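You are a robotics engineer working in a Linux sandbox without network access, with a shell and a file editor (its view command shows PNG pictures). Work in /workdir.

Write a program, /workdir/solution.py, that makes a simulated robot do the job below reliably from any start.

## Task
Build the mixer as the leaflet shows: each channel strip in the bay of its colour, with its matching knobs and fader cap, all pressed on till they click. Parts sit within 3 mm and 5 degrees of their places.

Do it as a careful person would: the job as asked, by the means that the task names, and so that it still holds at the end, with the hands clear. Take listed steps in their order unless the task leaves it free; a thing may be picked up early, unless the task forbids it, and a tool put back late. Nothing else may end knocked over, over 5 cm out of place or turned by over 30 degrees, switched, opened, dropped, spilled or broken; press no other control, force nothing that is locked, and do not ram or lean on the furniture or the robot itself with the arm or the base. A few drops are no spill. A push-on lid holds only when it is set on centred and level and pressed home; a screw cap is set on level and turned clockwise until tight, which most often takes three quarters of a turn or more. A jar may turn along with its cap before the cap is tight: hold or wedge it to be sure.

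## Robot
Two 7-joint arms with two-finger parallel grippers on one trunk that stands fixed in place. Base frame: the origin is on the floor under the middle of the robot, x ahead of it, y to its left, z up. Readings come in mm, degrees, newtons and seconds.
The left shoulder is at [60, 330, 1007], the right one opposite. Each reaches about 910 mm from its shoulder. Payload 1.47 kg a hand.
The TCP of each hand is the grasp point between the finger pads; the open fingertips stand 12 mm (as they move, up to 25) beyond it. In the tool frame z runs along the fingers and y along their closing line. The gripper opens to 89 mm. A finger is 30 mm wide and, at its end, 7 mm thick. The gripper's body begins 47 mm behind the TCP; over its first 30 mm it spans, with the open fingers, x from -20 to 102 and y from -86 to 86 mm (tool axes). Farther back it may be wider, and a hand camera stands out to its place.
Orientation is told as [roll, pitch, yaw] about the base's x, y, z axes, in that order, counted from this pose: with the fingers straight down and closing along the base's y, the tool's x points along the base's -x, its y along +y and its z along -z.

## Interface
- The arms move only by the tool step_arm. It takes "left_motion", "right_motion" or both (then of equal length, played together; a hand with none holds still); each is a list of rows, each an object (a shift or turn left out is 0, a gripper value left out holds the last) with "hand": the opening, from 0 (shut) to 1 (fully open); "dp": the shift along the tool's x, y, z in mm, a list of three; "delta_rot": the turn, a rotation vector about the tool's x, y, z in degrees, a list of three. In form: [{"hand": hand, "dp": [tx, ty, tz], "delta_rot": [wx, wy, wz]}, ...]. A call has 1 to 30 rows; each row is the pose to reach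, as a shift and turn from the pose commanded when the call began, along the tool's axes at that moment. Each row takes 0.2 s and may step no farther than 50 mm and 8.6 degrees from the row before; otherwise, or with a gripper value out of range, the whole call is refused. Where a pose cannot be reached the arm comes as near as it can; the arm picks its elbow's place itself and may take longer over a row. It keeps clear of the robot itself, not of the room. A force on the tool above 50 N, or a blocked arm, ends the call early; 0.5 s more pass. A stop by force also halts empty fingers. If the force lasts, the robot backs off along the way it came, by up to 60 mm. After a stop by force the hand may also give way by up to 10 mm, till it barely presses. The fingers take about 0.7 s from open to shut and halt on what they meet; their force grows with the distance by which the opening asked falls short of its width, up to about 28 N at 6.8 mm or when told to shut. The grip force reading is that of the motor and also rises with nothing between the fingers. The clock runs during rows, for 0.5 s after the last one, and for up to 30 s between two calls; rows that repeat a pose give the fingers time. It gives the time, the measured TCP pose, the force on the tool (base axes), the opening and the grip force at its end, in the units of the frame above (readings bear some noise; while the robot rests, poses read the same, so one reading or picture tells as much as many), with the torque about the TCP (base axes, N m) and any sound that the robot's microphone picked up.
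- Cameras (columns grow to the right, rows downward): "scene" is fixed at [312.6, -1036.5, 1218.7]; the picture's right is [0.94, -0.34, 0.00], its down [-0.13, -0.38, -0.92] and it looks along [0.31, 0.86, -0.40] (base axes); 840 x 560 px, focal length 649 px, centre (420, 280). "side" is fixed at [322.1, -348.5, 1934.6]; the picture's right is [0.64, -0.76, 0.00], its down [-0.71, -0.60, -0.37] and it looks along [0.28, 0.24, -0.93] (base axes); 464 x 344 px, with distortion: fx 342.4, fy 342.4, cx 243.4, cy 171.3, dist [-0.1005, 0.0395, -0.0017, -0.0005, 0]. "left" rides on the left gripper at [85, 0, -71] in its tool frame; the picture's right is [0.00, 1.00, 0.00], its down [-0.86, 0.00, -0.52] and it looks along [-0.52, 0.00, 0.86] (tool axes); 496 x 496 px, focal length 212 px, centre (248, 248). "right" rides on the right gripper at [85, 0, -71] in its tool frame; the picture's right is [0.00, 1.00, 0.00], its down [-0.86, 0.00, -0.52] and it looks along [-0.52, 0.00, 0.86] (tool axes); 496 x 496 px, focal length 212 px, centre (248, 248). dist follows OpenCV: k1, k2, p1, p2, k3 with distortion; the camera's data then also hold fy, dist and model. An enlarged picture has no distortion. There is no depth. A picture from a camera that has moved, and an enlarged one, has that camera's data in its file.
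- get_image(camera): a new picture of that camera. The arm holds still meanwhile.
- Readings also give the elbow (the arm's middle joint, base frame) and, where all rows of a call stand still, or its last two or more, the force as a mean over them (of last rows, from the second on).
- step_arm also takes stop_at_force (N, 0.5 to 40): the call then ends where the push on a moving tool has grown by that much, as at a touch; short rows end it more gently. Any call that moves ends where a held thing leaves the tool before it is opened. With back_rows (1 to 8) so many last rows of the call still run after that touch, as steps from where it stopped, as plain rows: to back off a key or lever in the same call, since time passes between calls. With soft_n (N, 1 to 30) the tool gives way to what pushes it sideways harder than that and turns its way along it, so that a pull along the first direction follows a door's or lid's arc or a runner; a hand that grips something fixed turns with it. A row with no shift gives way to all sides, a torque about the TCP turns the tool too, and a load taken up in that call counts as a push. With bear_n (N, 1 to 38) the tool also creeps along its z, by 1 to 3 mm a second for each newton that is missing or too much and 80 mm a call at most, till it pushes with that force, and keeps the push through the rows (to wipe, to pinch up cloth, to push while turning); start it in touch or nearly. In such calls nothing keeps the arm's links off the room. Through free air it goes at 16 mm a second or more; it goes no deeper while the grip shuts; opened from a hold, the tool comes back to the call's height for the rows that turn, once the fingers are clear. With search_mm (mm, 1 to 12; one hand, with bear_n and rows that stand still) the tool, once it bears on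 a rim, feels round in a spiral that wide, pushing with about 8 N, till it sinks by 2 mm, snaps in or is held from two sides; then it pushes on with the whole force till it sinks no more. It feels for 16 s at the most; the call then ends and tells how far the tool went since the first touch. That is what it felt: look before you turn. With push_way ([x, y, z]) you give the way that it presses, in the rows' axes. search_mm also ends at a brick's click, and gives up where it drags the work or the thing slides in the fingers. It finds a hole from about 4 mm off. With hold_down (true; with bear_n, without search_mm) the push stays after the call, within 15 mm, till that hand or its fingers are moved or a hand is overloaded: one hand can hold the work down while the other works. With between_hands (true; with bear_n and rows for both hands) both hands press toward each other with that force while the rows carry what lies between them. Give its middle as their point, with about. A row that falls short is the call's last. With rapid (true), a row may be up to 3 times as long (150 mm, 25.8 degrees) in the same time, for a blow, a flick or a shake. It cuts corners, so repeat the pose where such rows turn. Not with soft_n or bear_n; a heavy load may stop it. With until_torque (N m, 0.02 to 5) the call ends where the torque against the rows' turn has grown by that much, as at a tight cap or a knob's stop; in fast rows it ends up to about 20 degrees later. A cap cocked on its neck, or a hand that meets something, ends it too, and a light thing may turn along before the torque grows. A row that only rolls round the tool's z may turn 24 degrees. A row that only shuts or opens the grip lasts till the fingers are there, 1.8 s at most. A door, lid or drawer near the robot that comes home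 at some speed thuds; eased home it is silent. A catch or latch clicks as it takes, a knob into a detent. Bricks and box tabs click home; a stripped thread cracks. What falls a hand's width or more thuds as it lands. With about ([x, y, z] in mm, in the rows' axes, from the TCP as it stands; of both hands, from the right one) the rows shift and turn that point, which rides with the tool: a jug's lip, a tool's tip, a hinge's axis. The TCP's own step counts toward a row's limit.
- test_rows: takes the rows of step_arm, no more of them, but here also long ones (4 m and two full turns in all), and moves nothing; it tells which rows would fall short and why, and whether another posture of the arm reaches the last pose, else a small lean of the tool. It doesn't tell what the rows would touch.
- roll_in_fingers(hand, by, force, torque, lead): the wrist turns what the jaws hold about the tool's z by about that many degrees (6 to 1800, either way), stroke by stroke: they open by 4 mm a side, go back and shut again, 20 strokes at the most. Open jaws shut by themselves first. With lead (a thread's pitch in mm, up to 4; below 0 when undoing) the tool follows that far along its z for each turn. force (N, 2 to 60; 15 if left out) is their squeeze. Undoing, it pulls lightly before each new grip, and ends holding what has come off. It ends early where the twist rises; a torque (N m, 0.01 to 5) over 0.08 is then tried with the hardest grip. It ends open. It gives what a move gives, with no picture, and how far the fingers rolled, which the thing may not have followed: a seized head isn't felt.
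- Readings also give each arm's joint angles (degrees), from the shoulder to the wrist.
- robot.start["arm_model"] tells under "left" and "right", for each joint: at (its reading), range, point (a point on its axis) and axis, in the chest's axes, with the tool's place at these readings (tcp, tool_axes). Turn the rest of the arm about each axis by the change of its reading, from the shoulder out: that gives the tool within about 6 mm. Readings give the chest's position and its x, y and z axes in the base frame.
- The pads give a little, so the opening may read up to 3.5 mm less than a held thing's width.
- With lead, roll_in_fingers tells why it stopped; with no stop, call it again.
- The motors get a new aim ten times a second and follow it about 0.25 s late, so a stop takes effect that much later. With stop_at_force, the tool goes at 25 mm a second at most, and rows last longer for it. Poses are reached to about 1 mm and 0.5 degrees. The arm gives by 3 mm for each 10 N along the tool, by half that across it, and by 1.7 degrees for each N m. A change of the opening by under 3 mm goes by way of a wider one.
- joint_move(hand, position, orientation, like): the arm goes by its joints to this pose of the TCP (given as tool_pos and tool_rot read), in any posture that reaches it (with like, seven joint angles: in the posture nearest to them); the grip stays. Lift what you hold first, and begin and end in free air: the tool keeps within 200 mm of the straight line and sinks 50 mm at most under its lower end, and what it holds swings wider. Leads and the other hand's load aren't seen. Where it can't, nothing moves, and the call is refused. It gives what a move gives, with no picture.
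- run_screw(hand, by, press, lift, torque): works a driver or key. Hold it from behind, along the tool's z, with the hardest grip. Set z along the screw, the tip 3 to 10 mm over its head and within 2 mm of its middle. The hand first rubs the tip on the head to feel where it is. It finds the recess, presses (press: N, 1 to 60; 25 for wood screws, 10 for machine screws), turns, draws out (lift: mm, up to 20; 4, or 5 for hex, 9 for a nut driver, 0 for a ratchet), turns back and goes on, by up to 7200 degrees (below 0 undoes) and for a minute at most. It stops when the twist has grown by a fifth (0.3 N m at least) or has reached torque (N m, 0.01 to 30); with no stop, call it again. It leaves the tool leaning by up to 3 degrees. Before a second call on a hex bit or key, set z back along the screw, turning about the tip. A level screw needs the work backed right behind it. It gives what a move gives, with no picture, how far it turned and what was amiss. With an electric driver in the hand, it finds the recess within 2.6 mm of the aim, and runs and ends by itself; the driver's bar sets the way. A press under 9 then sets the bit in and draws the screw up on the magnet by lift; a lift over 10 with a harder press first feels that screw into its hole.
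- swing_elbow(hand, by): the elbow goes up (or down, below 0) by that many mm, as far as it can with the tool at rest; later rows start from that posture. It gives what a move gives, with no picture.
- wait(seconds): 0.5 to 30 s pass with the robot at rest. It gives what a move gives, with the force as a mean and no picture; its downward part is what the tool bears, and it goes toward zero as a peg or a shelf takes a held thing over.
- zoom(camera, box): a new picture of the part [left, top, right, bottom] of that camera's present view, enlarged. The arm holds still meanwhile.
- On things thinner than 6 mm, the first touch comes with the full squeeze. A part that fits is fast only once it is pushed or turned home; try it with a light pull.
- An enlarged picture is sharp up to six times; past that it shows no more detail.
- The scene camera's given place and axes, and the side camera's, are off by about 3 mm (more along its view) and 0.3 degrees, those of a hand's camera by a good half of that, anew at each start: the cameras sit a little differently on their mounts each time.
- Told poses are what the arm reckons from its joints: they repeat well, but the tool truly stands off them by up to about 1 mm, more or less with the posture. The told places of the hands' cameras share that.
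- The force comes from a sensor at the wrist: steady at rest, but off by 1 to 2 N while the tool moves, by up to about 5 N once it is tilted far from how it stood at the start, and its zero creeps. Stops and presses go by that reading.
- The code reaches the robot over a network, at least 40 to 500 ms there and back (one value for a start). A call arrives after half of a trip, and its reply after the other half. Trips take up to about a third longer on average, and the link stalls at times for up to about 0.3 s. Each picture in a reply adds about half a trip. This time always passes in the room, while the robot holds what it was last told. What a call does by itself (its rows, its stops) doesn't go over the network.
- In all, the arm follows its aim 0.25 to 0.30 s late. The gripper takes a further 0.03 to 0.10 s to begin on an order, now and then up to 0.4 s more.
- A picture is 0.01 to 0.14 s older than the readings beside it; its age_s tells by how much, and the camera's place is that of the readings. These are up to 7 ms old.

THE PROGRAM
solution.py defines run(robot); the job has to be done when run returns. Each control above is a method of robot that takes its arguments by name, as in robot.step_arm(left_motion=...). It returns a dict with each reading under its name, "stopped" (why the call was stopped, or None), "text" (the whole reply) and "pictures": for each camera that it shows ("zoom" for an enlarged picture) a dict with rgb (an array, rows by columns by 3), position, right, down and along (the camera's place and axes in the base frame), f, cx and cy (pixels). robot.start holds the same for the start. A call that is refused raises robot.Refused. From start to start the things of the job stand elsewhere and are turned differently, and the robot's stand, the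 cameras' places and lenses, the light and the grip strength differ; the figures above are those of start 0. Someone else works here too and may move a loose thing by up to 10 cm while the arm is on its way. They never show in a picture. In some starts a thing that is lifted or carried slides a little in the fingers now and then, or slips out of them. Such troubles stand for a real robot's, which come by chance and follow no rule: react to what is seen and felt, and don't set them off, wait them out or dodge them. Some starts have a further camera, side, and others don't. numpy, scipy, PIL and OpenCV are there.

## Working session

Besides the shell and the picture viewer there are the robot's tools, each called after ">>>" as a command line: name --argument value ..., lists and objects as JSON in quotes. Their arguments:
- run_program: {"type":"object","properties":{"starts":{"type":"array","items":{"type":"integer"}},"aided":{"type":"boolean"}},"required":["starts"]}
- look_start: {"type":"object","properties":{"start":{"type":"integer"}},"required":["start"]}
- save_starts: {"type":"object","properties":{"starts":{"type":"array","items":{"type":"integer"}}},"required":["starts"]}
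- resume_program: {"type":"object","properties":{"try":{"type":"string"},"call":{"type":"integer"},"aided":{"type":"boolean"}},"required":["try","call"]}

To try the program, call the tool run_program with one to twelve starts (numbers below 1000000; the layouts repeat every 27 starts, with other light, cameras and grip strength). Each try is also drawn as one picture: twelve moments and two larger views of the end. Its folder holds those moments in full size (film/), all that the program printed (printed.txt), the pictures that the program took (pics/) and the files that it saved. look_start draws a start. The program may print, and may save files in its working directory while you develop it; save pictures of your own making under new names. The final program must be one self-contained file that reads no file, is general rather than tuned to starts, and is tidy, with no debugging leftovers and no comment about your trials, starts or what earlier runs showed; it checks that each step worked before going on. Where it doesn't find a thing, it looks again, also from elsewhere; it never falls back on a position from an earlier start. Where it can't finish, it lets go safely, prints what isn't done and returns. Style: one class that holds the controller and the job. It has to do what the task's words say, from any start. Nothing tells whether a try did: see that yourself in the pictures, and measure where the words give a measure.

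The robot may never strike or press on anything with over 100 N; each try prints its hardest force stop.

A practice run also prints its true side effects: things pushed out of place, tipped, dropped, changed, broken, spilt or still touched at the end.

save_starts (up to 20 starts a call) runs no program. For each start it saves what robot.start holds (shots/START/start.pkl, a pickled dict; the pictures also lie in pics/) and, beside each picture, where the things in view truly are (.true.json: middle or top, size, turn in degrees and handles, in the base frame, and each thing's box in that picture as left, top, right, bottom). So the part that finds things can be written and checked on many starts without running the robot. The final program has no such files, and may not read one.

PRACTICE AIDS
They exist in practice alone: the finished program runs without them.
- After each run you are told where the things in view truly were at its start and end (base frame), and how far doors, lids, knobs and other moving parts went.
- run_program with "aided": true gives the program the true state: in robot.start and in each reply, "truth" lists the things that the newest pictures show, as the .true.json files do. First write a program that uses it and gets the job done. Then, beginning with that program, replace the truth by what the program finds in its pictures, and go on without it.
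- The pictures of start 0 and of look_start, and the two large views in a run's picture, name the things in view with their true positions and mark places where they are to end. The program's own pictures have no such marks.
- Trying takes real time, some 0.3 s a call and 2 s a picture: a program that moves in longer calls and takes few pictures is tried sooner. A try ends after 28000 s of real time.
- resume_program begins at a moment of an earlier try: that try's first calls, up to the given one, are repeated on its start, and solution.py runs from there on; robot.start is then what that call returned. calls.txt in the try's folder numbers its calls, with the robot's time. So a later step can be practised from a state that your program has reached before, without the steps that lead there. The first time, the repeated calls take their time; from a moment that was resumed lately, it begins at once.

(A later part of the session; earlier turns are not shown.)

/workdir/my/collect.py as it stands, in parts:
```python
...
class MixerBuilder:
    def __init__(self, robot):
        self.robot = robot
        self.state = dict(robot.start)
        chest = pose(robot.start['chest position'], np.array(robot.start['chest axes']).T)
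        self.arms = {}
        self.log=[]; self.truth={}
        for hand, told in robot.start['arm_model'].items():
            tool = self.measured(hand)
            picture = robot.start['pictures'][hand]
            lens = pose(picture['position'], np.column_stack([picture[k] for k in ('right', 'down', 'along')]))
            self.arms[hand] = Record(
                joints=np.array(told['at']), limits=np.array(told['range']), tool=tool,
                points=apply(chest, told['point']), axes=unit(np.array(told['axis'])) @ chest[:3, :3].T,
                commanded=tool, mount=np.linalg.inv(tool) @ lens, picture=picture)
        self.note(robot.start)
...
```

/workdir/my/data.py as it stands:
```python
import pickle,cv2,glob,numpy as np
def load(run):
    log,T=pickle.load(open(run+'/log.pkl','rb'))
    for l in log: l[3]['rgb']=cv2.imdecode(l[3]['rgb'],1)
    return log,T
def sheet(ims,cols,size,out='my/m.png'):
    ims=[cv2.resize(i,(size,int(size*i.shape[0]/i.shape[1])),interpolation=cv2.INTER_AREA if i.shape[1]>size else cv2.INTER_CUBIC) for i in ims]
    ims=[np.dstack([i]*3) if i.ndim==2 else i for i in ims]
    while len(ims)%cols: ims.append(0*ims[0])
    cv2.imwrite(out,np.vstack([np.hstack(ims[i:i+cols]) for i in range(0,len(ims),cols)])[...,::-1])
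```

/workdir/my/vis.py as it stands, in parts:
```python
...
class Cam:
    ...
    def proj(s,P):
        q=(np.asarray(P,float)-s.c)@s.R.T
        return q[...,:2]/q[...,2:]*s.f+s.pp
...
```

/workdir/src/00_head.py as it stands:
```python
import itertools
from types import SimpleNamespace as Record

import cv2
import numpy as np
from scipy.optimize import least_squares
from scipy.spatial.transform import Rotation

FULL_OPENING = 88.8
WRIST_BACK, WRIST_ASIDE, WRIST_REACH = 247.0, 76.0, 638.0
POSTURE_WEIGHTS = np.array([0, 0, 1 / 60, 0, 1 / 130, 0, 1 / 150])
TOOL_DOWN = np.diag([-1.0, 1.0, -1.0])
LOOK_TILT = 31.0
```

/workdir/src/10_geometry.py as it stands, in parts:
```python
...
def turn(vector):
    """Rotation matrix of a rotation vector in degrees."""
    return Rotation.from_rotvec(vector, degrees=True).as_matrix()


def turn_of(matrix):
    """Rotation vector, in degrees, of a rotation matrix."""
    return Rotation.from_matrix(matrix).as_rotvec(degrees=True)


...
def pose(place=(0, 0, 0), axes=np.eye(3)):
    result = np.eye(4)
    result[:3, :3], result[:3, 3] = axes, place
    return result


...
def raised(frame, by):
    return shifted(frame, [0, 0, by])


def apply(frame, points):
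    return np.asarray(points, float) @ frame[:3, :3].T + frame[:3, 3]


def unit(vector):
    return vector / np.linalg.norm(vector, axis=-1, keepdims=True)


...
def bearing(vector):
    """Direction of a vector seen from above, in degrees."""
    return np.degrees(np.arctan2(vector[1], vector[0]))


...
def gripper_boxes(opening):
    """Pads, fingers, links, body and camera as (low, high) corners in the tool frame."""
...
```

View /workdir/my/m.png

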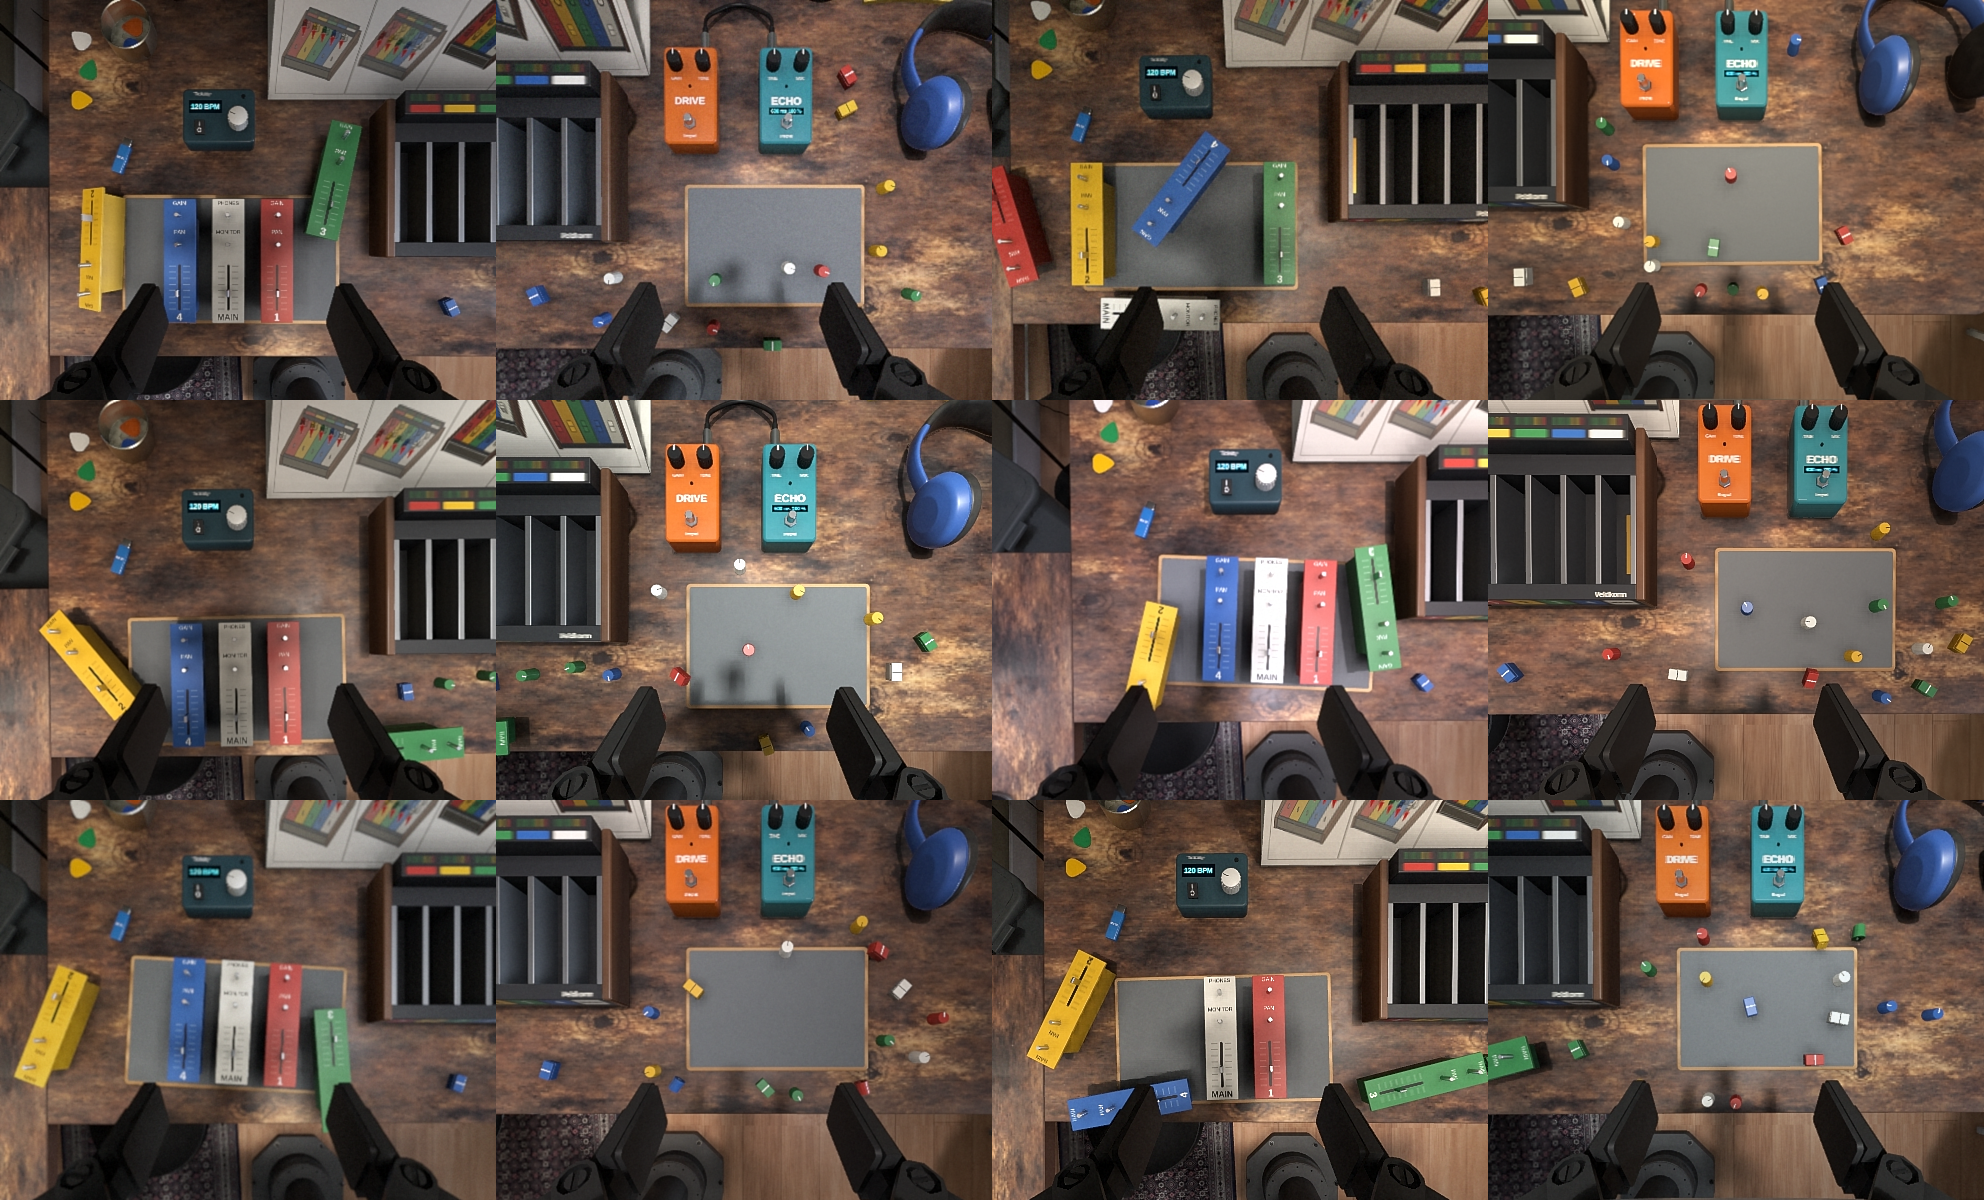

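View /workdir/my/m2.png

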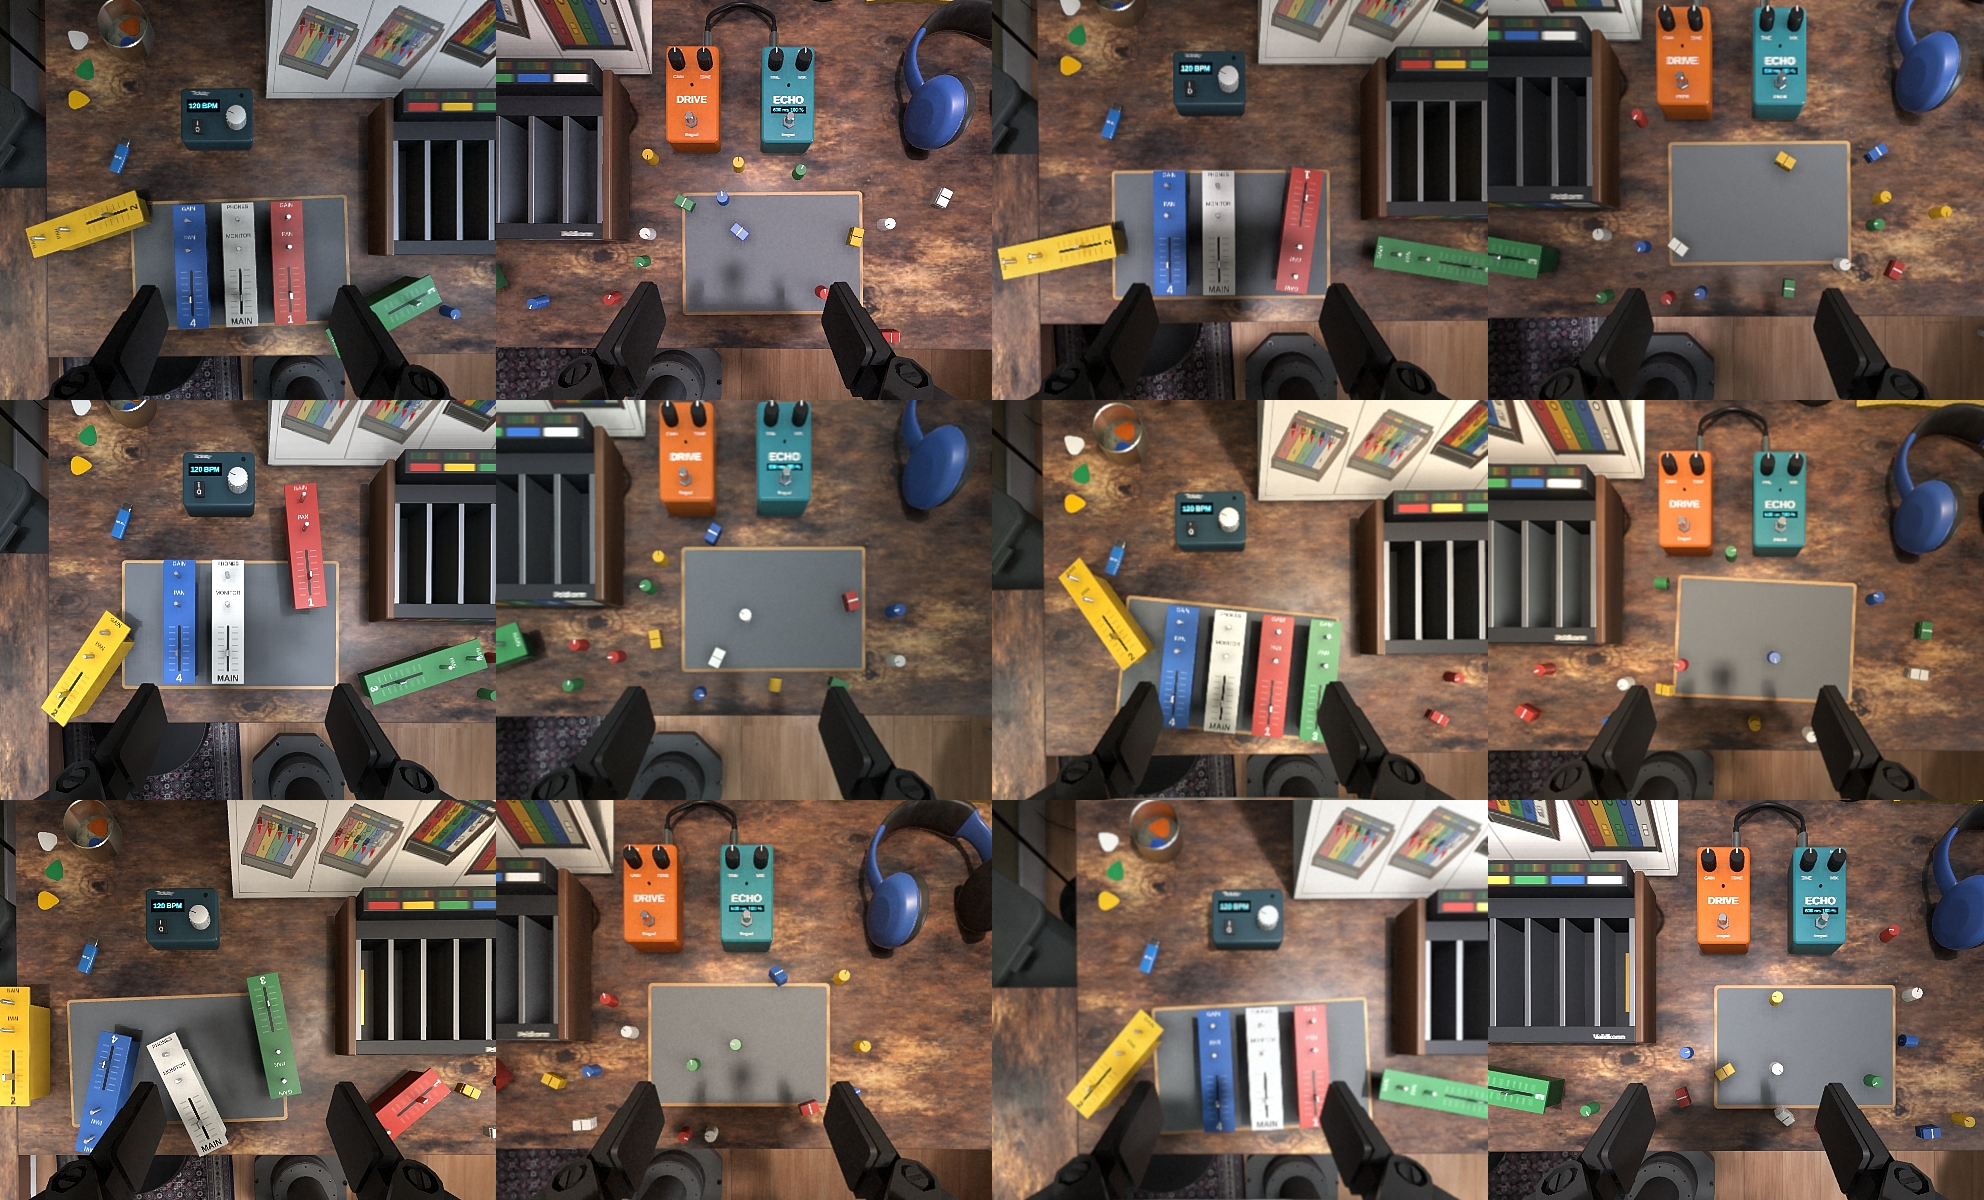

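```bash
cd /workdir
cat > my/t.py <<'EOF'
import sys; sys.path.insert(0,'my')
from data import *; from vis import Cam
S={k:[] for k in ['red','yellow','green','blue','bg']}
for r in sorted(glob.glob('runs/01[01]*')):
    L,T=load(r)
    for l in L:
        if l[0]!='close': continue
        c=Cam(l[3]); t=l[4]; P=np.array(t['centre'])
        g=np.stack(np.meshgrid(*[np.linspace(-4,4,5)]*3),-1).reshape(-1,3)*( [1,1,1] if 'strip' not in t['name'] else [3,3,3])
        uv=np.clip(c.proj(P+g).round().astype(int),0,495); px=c.rgb[uv[:,1],uv[:,0]]
        h=cv2.cvtColor(np.median(px,0).astype(np.uint8)[None,None],cv2.COLOR_RGB2HSV_FULL)[0,0,0]*360/256
        k='red' if h<15 or h>330 else 'yellow' if h<70 else 'green' if h<170 else 'blue'
        S[k].append(px)
    for l in L:
        if l[0]=='survey' and l[1]=='right': S['bg'].append(l[3]['rgb'][60:280:5,60:440:5].reshape(-1,3))
im=np.full((700,1500,3),255,np.uint8)
for k,col in [('bg',None),('red',(255,0,0)),('yellow',(200,200,0)),('green',(0,160,0)),('blue',(0,0,255))]:
    px=np.vstack(S[k]); hsv=cv2.cvtColor(px[None].astype(np.float32)/255,cv2.COLOR_RGB2HSV)[0]
    h=(hsv[:,0]+60)%360-60
    print(k,len(px),np.percentile(h,[2,10,50,90,98]).round(),np.percentile(hsv[:,1],[2,10,50,90,98]).round(2),np.percentile(hsv[:,2],[2,10,50,90,98]).round(2))
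    x=((h+60)*4).astype(int); y=(699-hsv[:,1]*690).astype(int)
    im[y,x]=(0,0,0) if col is None else col
for a in range(-60,300,20): im[::4,(a+60)*4]=(255,0,255); cv2.putText(im,str(a),((a+60)*4,695),0,.45,(255,0,255))
for s in range(11): im[699-s*69,::4]=(255,0,255)
cv2.imwrite('my/m.png',im[...,::-1])
EOF
python3 my/t.py
```

```text
Traceback (most recent call last):
  File "/workdir/my/t.py", line 11, in <module>
    h=cv2.cvtColor(np.median(px,0).astype(np.uint8)[None,None],cv2.COLOR_RGB2HSV_FULL)[0,0,0]*360/256
      ~~~~~~~~~~~~~~~~~~~~~~~~~~~~~~~~~~~~~~~~~~~~~~~~~~~~~~~~~~~~~~~~~~~~~~~~~~~~~~~~~~~~~~~^~~~
OverflowError: Python integer 360 out of bounds for uint8
```

View /workdir/my/m.png

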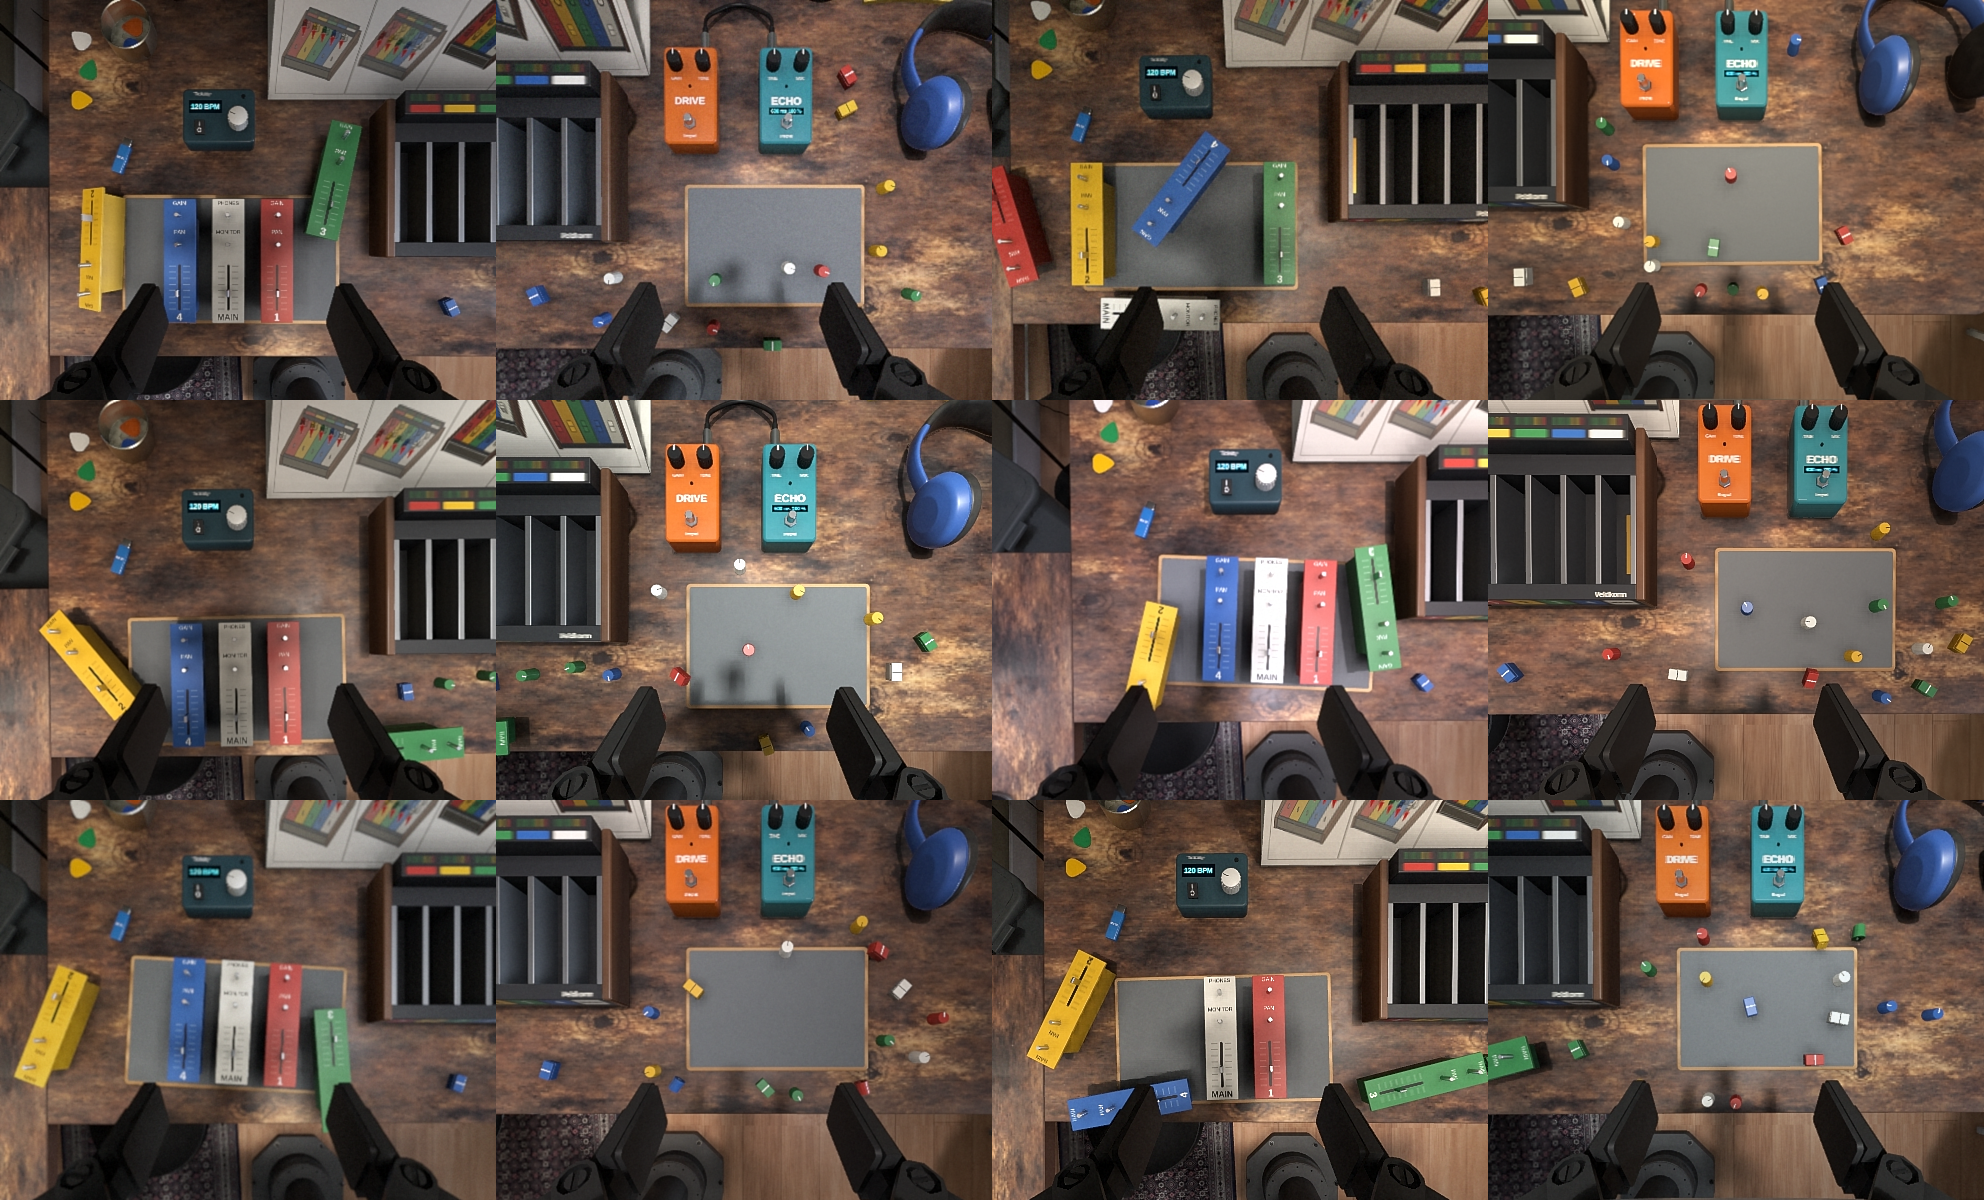

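```bash
cd /workdir && sed -i 's|\[0,0,0\]\*360/256|[0,0,0]*1.40625|' my/t.py && python3 my/t.py
```

```text
bg 304304 [-11.  11.  23. 214. 251.] [0.03 0.06 0.31 0.52 0.76] [0.09 0.2  0.44 0.71 0.94]
red 6250 [-0.  1.  4.  7. 30.] [0.04 0.47 0.64 0.74 0.79] [0.23 0.33 0.65 0.89 1.  ]
yellow 8750 [30. 39. 43. 49. 54.] [0.27 0.52 0.75 0.84 0.89] [0.24 0.41 0.83 0.99 1.  ]
green 7250 [ 35. 110. 130. 137. 144.] [0.05 0.29 0.41 0.5  0.54] [0.16 0.24 0.53 0.75 0.91]
blue 7000 [ 36. 217. 219. 222. 230.] [0.04 0.4  0.55 0.66 0.7 ] [0.19 0.31 0.63 0.79 0.95]
```

View /workdir/my/m.png

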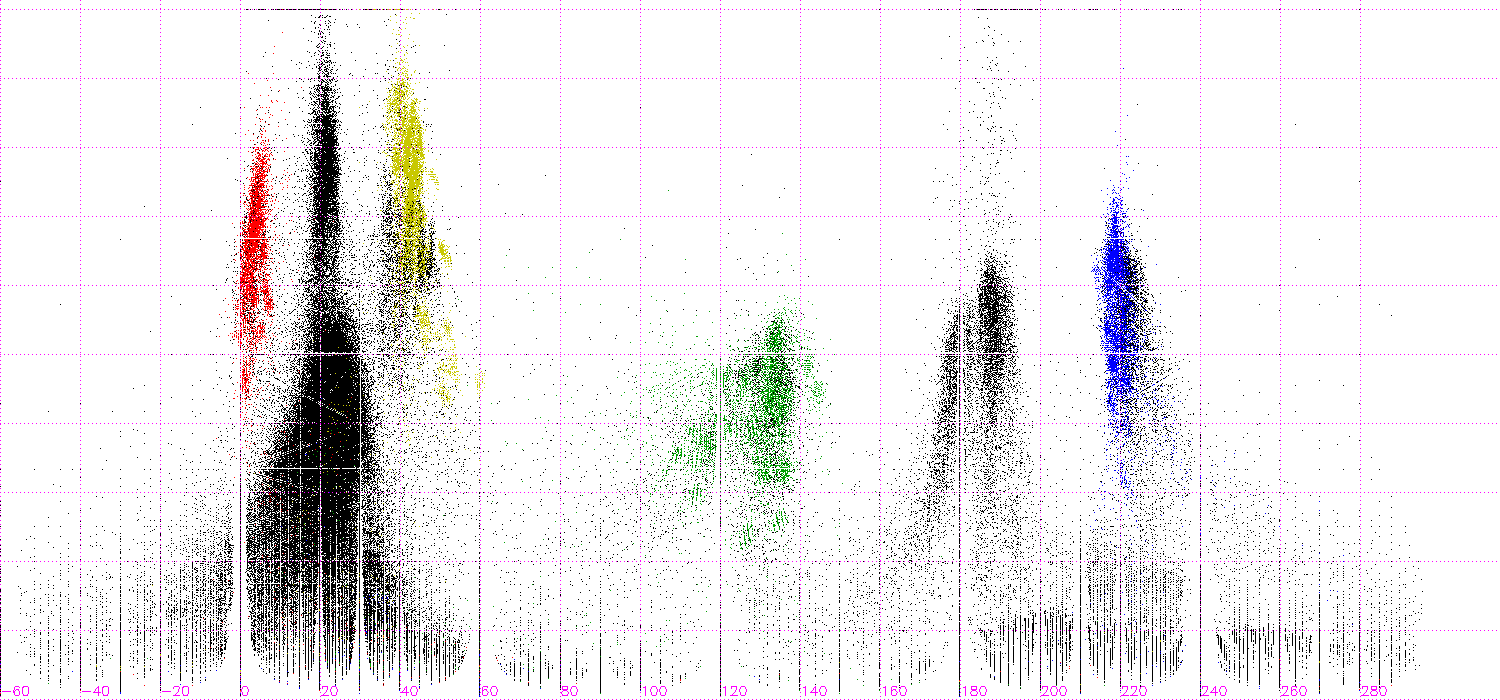

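```bash
cd /workdir && python3 -c "
import sys; sys.path.insert(0,'my')
from data import *
ims=[]
for r in sorted(glob.glob('runs/01[01]*')):
    L,T=load(r)
    for l in L:
        if l[0]=='close' and l[4]['tilt']>3 and 'strip' not in l[4]['name']:
            im=l[3]['rgb'][138:358,138:358]; ims.append((255*(im/255.)**.75).astype(np.uint8))
print(len(ims))
sheet(ims[:32],8,240)
"
```

```text
34
```

View /workdir/my/m.png

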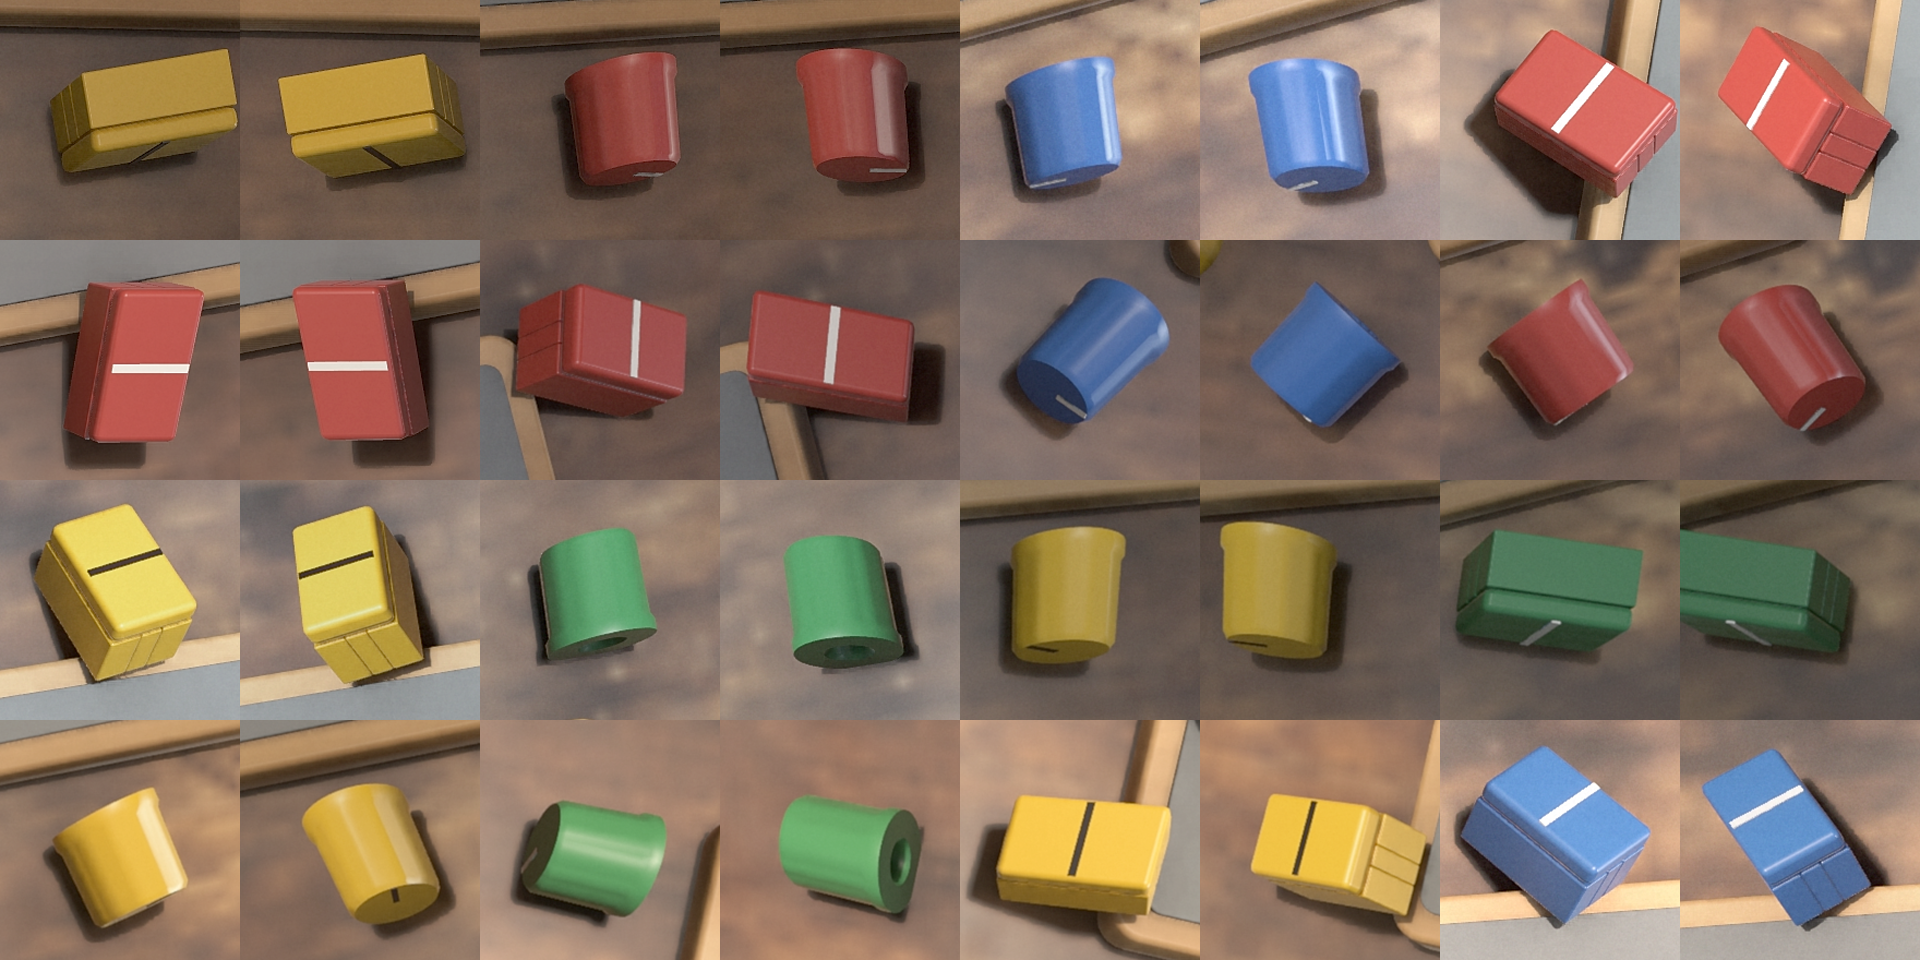

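```bash
cd /workdir && cat > src/20_views.py <<'EOF'


# ---------------------------------------------------------------- pictures

def lens_of(picture):
    return pose(picture['position'], np.column_stack([picture[k] for k in ('right', 'down', 'along')]))


def project(view, points):
    local = (np.asarray(points, float) - view.lens[:3, 3]) @ view.lens[:3, :3]
    return local[..., :2] / np.maximum(local[..., 2:], 1) * view.f + view.centre


def rays(view, pixels):
    flat = (np.asarray(pixels, float) - view.centre) / view.f
    return unit(np.concatenate([flat, np.ones_like(flat[..., :1])], -1) @ view.lens[:3, :3].T)


def hidden(eye, points, boxes):
    """Whether one of the boxes lies between the eye and each point."""
    way = points - eye + 1e-9
    result = np.zeros(way.shape[:-1], bool)
    for low, high in boxes:
        first, second = (low - eye) / way, (high - eye) / way
        enter, leave = np.minimum(first, second).max(-1), np.maximum(first, second).min(-1)
        result |= (enter < leave) & (enter < 0.997) & (enter > 0)
    return result


def behind_gripper(view, points, margin):
    boxes = [(np.subtract(low, margin), np.add(high, margin)) for low, high in gripper_boxes(view.opening)]
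    inward = np.linalg.inv(view.tool)
    return hidden(apply(inward, view.lens[:3, 3]), apply(inward, points), boxes[:11])


def unblocked(view):
    """Mask of the pixels that the gripper does not cover."""
    height, width = view.rgb.shape[:2]
    pixels = np.stack(np.meshgrid(np.arange(2, width, 4), np.arange(2, height, 4)), -1)
    free = ~behind_gripper(view, view.lens[:3, 3] + 400 * rays(view, pixels), 3)
    return cv2.resize(free.astype(np.uint8), (width, height), interpolation=cv2.INTER_NEAREST)


def calibrate(views):
    """Correction of the camera's told pose, and the points that several views agree on."""
    sift = cv2.SIFT_create(1500, contrastThreshold=0.015)
    features = [sift.detectAndCompute(cv2.cvtColor(view.rgb, cv2.COLOR_RGB2GRAY), unblocked(view))
                for view in views]
    sights = []
    for first, second in itertools.combinations(range(len(views)), 2):
        for best, other in cv2.BFMatcher().knnMatch(features[first][1], features[second][1], 2):
            if best.distance < 0.75 * other.distance:
                sights.append([(index, *features[index][0][key].pt)
                               for index, key in ((first, best.queryIdx), (second, best.trainIdx))])
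    sights = np.array(sights)
    lenses = np.array([view.lens for view in views])[sights[..., 0].astype(int)]
    flat = (sights[..., 1:] - 0.25 - views[0].centre) / views[0].f
    local = unit(np.concatenate([flat, np.ones_like(flat[..., :1])], -1))

    def meet(change):
        moved = lenses @ pose(change[:3], turn(change[3:]))
        ways = np.einsum('nkij,nkj->nki', moved[..., :3, :3], local)
        normal, base = np.cross(ways[:, 0], ways[:, 1]), moved[:, 1, :3, 3] - moved[:, 0, :3, 3]
        spread = np.linalg.norm(normal, axis=1) + 1e-9
        depth = np.sum(np.cross(base, ways[:, 1]) * normal, 1) / spread ** 2
        miss = np.sum(normal * base, 1) / spread / np.maximum(depth, 100) * views[0].f
        return miss, moved[:, 0, :3, 3] + depth[:, None] * ways[:, 0], (spread > 0.15) & (depth > 100)

    miss, _, usable = meet(np.zeros(6))
    usable &= np.abs(miss) < 6
    change = least_squares(lambda x: np.append(meet(x)[0][usable], x / np.repeat([4, 0.3], 3)),
                           np.zeros(6), loss='cauchy', f_scale=0.4).x
    miss, points, _ = meet(change)
    return pose(change[:3], turn(change[3:])), points[usable & (np.abs(miss) < 0.7)]


def commonest(values, width):
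    """The middle of the densest cluster of values."""
    near = np.abs(values[:, None] - values[::5]) < width
    return np.median(values[near[:, near.sum(0).argmax()]])


def disc(radius):
    return cv2.getStructuringElement(cv2.MORPH_ELLIPSE, (2 * int(radius) + 1,) * 2)


def hsv_of(rgb):
    hue, saturation, value = cv2.split(cv2.cvtColor(rgb.astype(np.float32) / 255, cv2.COLOR_RGB2HSV))
    return (hue + 60) % 360 - 60, saturation, value


def colour_mask(rgb, colour, size):
    """Pixels of a part's colour; white ones have to stand out from what lies within size pixels."""
    smooth = cv2.GaussianBlur(rgb, (0, 0), 0.7)
    hue, saturation, value = hsv_of(smooth)
    if colour == 'white':
        least = smooth.min(2)
        around = cv2.morphologyEx(least, cv2.MORPH_OPEN, np.ones((int(size) | 1,) * 2, np.uint8))
        return (saturation < 0.23) & (least > 1.2 * around + 15) & (value > 0.85 * np.median(value))
    low, high, least = HUES[colour]
    return (hue > low) & (hue < high) & (saturation > least) & (value > 0.1)


# ---------------------------------------------------------------- maps of the desk

def cell_of(points):
    """Row and column of the map cells under points."""
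    cells = np.rint((np.asarray(points)[..., :2] - MAP_CORNER) / CELL).astype(int)
    return tuple(np.moveaxis(np.clip(cells, 0, np.subtract(MAP_SHAPE, 1)), -1, 0))


def place_of(rows, columns):
    return np.stack([rows, columns], -1) * CELL + MAP_CORNER


def from_above(view, image, height):
    """An image of the view, laid on the map as it would lie on a level plane."""
    plane = np.array([[0, CELL, MAP_CORNER[0]], [CELL, 0, MAP_CORNER[1]], [0, 0, height], [0, 0, 1]])
    camera = np.array([[view.f, 0, view.centre[0]], [0, view.f, view.centre[1]], [0, 0, 1]])
    return cv2.warpPerspective(image, camera @ np.linalg.inv(view.lens)[:3] @ plane, MAP_SHAPE[::-1],
                               flags=cv2.INTER_LINEAR | cv2.WARP_INVERSE_MAP)


def votes(views, masks, height):
    """For each map cell at a height: how many views show it inside their mask, and how many show it."""
    total = sum(from_above(view, np.dstack([mask & (view.free > 0), view.free]).astype(np.float32), height)
                for view, mask in zip(views, masks))
    return total[..., 0], total[..., 1]


def blobs(views, colour, height, size):
    """Patches at a height that have the colour in most views that show them."""
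    masks = [colour_mask(view.rgb, colour, size * view.f / (view.lens[2, 3] - height)) for view in views]
    inside, seen = votes(views, masks, height)
    share = cv2.GaussianBlur(inside / np.maximum(seen, 1.5), (0, 0), size / 15 / CELL)
    count, labels, stats, _ = cv2.connectedComponentsWithStats((share > 0.45).astype(np.uint8))
    found = []
    for label in range(1, count):
        if stats[label, cv2.CC_STAT_AREA] > 4:
            cells = np.nonzero(labels == label)
            places = place_of(*cells)
            spread, axes = np.linalg.eigh(np.cov(places.T))
            width, length = np.sqrt(12 * np.abs(spread))
            found.append(Record(colour=colour, place=np.append(places.mean(0), height), width=width,
                                length=length, yaw=bearing(axes[:, 1]), share=share[cells].max()))
    return found
EOF
cat >> src/00_head.py <<'EOF'
HUES = {'red': (-12, 10, 0.42), 'yellow': (33, 62, 0.42), 'green': (95, 155, 0.2), 'blue': (208, 235, 0.3)}
COLOURS = (*HUES, 'white')
CELL, MAP_CORNER, MAP_SHAPE = 2.0, np.array([350.0, -850.0]), (400, 850)
EOF
cat > my/lib.py <<'EOF'
import glob,pickle,time,sys,os
for _f in sorted(glob.glob('/workdir/src/[0-7]*.py')): exec(compile(open(_f).read(),_f,'exec'))
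np.set_printoptions(suppress=True,precision=2,linewidth=170)
from data import load,sheet
TOLD=np.linalg.inv(pose())  # set below
def told_mount():
    s=pickle.load(open('/workdir/shots/0/start.pkl','rb'))
    tool=pose(s['left_tool_pos'],Rotation.from_euler('xyz',s['left_tool_rot'],degrees=True).as_matrix()@TOOL_DOWN)
    return np.linalg.inv(tool)@lens_of(s['pictures']['left'])
def mk(l,corr=np.eye(4),desk=0):
    p=l[3]; v=Record(rgb=p['rgb'],f=p['f'],centre=np.array([p['cx'],p['cy']])-.5,tool=raised(l[2],-desk),lens=raised(lens_of(p)@corr,-desk),opening=88.8,hand=l[1],tag=l[0],truth=l[4])
    v.free=unblocked(v); return v
def scene(run):
    L,T=load(run); f=run+'/cal.pkl'
    if not os.path.exists(f):
        C={}
        for h in('left','right'):
            corr,pts=calibrate([mk(l) for l in L if l[0]=='survey' and l[1]==h]); C[h]=(corr,commonest(pts[:,2],2))
            print(run,h,len(pts),corr[:3,3],turn_of(corr[:3,:3]),round(C[h][1],2))
        pickle.dump(C,open(f,'wb'))
    C=pickle.load(open(f,'rb'))
    return [mk(l,*C[l[1]]) for l in L],T
RUNS=sorted(glob.glob('/workdir/runs/01[01]*'))
EOF
cat > my/t.py <<'EOF'
from lib import *
t=time.time()
for r in RUNS: V,T=scene(r)
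print(time.time()-t); print(load(r)[0][0][3]['position'],load(r)[0][0][3]['right'])
sheet([v.rgb*(.4+.6*v.free[...,None]).astype(np.float32) for v in V[:2]],2,496)
EOF
python3 my/t.py
```

```text
/workdir/runs/010_start19 left 615 [ 0.7  -0.78 -1.17] [-0.01 -0.05  0.03] 759.6
/workdir/runs/010_start19 right 1461 [-0.78  1.37  0.24] [0.18 0.03 0.1 ] 761.41
/workdir/runs/011_start113 left 581 [0.05 1.42 0.13] [0.15 0.14 0.03] 760.39
/workdir/runs/011_start113 right 943 [ 0.71 -0.23 -1.49] [ 0.01  0.15 -0.03] 760.2
/workdir/runs/011_start129 left 334 [-0.95 -2.12 -1.49] [-0.04 -0.1   0.09] 758.95
/workdir/runs/011_start129 right 1632 [-1.93  0.55 -3.89] [0.3  0.04 0.06] 761.92
/workdir/runs/011_start22 left 551 [0.65 0.48 1.56] [-0.09 -0.02  0.2 ] 758.36
/workdir/runs/011_start22 right 1689 [-1.34 -1.83  0.23] [ 0.13 -0.01 -0.2 ] 763.48
/workdir/runs/011_start28 left 876 [ 0.45 -1.04 -0.3 ] [-0.11  0.05  0.12] 761.18
/workdir/runs/011_start28 right 1780 [-0.16  0.39  0.84] [-0.04  0.39  0.18] 760.34
/workdir/runs/011_start35 left 587 [ 0.08  0.21 -1.72] [0.06 0.11 0.01] 760.33
/workdir/runs/011_start35 right 1281 [-1.09  0.9   2.16] [-0.05 -0.18  0.21] 759.66
/workdir/runs/011_start50 left 722 [-0.37 -1.01 -2.96] [-0.05  0.11  0.11] 760.72
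/workdir/runs/011_start50 right 1614 [ 0.3   2.07 -1.16] [ 0.08 -0.03  0.14] 760.27
/workdir/runs/011_start57 left 577 [-1.39 -0.66  1.19] [-0.23  0.11 -0.08] 760.81
/workdir/runs/011_start57 right 1482 [-0.17  0.97 -0.44] [ 0.05 -0.02 -0.05] 759.81
/workdir/runs/011_start65 left 541 [-0.27  0.69  0.75] [ 0.06  0.15 -0.03] 760.28
/workdir/runs/011_start65 right 1520 [ 1.32 -1.5   0.85] [0.18 0.1  0.03] 760.68
/workdir/runs/011_start7 left 802 [ 0.75  0.27 -0.28] [ 0.15  0.1  -0.07] 760.04
/workdir/runs/011_start7 right 1232 [3.29 0.02 4.16] [ 0.13  0.07 -0.17] 760.47
/workdir/runs/011_start80 left 611 [-0.02  1.35  1.3 ] [-0.11 -0.02 -0.06] 754.42
/workdir/runs/011_start80 right 1103 [ 0.8  -2.62 -2.82] [-0.14  0.14 -0.05] 759.96
/workdir/runs/011_start85 left 693 [0.83 1.29 1.78] [-0.01 -0.06 -0.06] 759.19
/workdir/runs/011_start85 right 1145 [0.23 1.17 1.03] [-0.09  0.05  0.03] 761.17
/workdir/runs/011_start94 left 857 [-0.29  1.52 -0.56] [-0.06 -0.08 -0.11] 758.65
/workdir/runs/011_start94 right 1522 [1.27 1.67 1.91] [ 0.21 -0.18  0.18] 760.15
26.892001152038574
[ 640.9  481.7 1080.5] [ 0.   -1.    0.01][ WARN:0@27.546] global loadsave.cpp:1063 imwrite_ Unsupported depth image for selected encoder is fallbacked to CV_8U.
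```

```bash
cd /workdir && cat > my/t.py <<'EOF'
from lib import *
ims=[]
COL=dict(red=(255,0,0),yellow=(255,255,0),green=(0,255,0),blue=(0,128,255),white=(255,255,255))
for r in RUNS:
    V,T=scene(r); S=[v for v in V if v.tag=='survey']; t=time.time()
    A=np.stack([from_above(v,np.dstack([v.rgb,v.free*255]),8) for v in S]).astype(np.float32)
    w=A[...,3:]>250; im=((A[...,:3]*w).sum(0)/np.maximum(w.sum(0),1)).astype(np.uint8)
    im=cv2.resize(im,None,fx=2,fy=2)
    out=[]
    for c in COLOURS:
        small=[b for b in blobs(S,c,12,30) if 7<b.width<26 and b.length<38]
        big=[b for b in blobs(S,c,30,55) if 20<b.width<70 and 100<b.length<200]
        out.append((len(small),len(big)))
        for b in small+big:
            rr,cc=cell_of(b.place); cv2.ellipse(im,((cc*2,rr*2),(b.length+14,b.width+14),90-b.yaw),COL[c],2)
        for tt in T[COLOURS.index(c)*4:][:0]: pass
    print(r[-9:],out,round(time.time()-t,1))
    ims.append(im[::-1,::-1][130:-90,130:-110])
sheet(ims[1:7],2,980); sheet(ims[7:],2,980,'my/m2.png')
EOF
python3 my/t.py
```

```text
Traceback (most recent call last):
  File "/workdir/my/t.py", line 15, in <module>
    rr,cc=cell_of(b.place); cv2.ellipse(im,((cc*2,rr*2),(b.length+14,b.width+14),90-b.yaw),COL[c],2)
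                            ~~~~~~~~~~~^^^^^^^^^^^^^^^^^^^^^^^^^^^^^^^^^^^^^^^^^^^^^^^^^^^^^^^^^^^^^
cv2.error: OpenCV(4.12.0) :-1: error: (-5:Bad argument) in function 'ellipse'
> Overload resolution failed:
>  - ellipse() missing required argument 'startAngle' (pos 5)
>  - Can't parse ''box' center point'. Sequence item with index 0 has a wrong type
>  - ellipse() missing required argument 'startAngle' (pos 5)
>  - Can't parse ''box' center point'. Sequence item with index 0 has a wrong type
```

```bash
cd /workdir && sed -i 's|((cc\*2,rr\*2),(b.length+14,b.width+14),90-b.yaw)|((int(cc*2),int(rr*2)),(int(b.length+14),int(b.width+14)),int(90-b.yaw))|' my/t.py && python3 my/t.py
```

```text
0_start19 [(3, 1), (6, 1), (4, 1), (6, 2), (18, 4)] 1.3
_start113 [(4, 1), (4, 1), (4, 1), (5, 2), (35, 4)] 1.2
_start129 [(4, 1), (5, 1), (4, 1), (4, 2), (20, 2)] 1.3
1_start22 [(3, 1), (4, 1), (5, 1), (5, 2), (26, 4)] 1.3
1_start28 [(4, 1), (6, 1), (5, 1), (6, 2), (24, 1)] 1.3
1_start35 [(5, 1), (3, 1), (5, 1), (5, 2), (20, 4)] 1.3
1_start50 [(3, 1), (4, 1), (5, 1), (5, 2), (18, 2)] 1.1
1_start57 [(3, 1), (5, 1), (4, 1), (5, 2), (43, 3)] 1.2
1_start65 [(3, 1), (4, 1), (5, 1), (5, 2), (22, 2)] 1.1
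11_start7 [(3, 1), (4, 1), (4, 1), (5, 2), (15, 2)] 1.2
1_start80 [(3, 1), (5, 1), (4, 1), (6, 2), (19, 3)] 1.1
1_start85 [(4, 1), (6, 1), (4, 1), (5, 2), (20, 5)] 1.1
1_start94 [(3, 1), (4, 1), (4, 1), (5, 2), (22, 3)] 1.2
```

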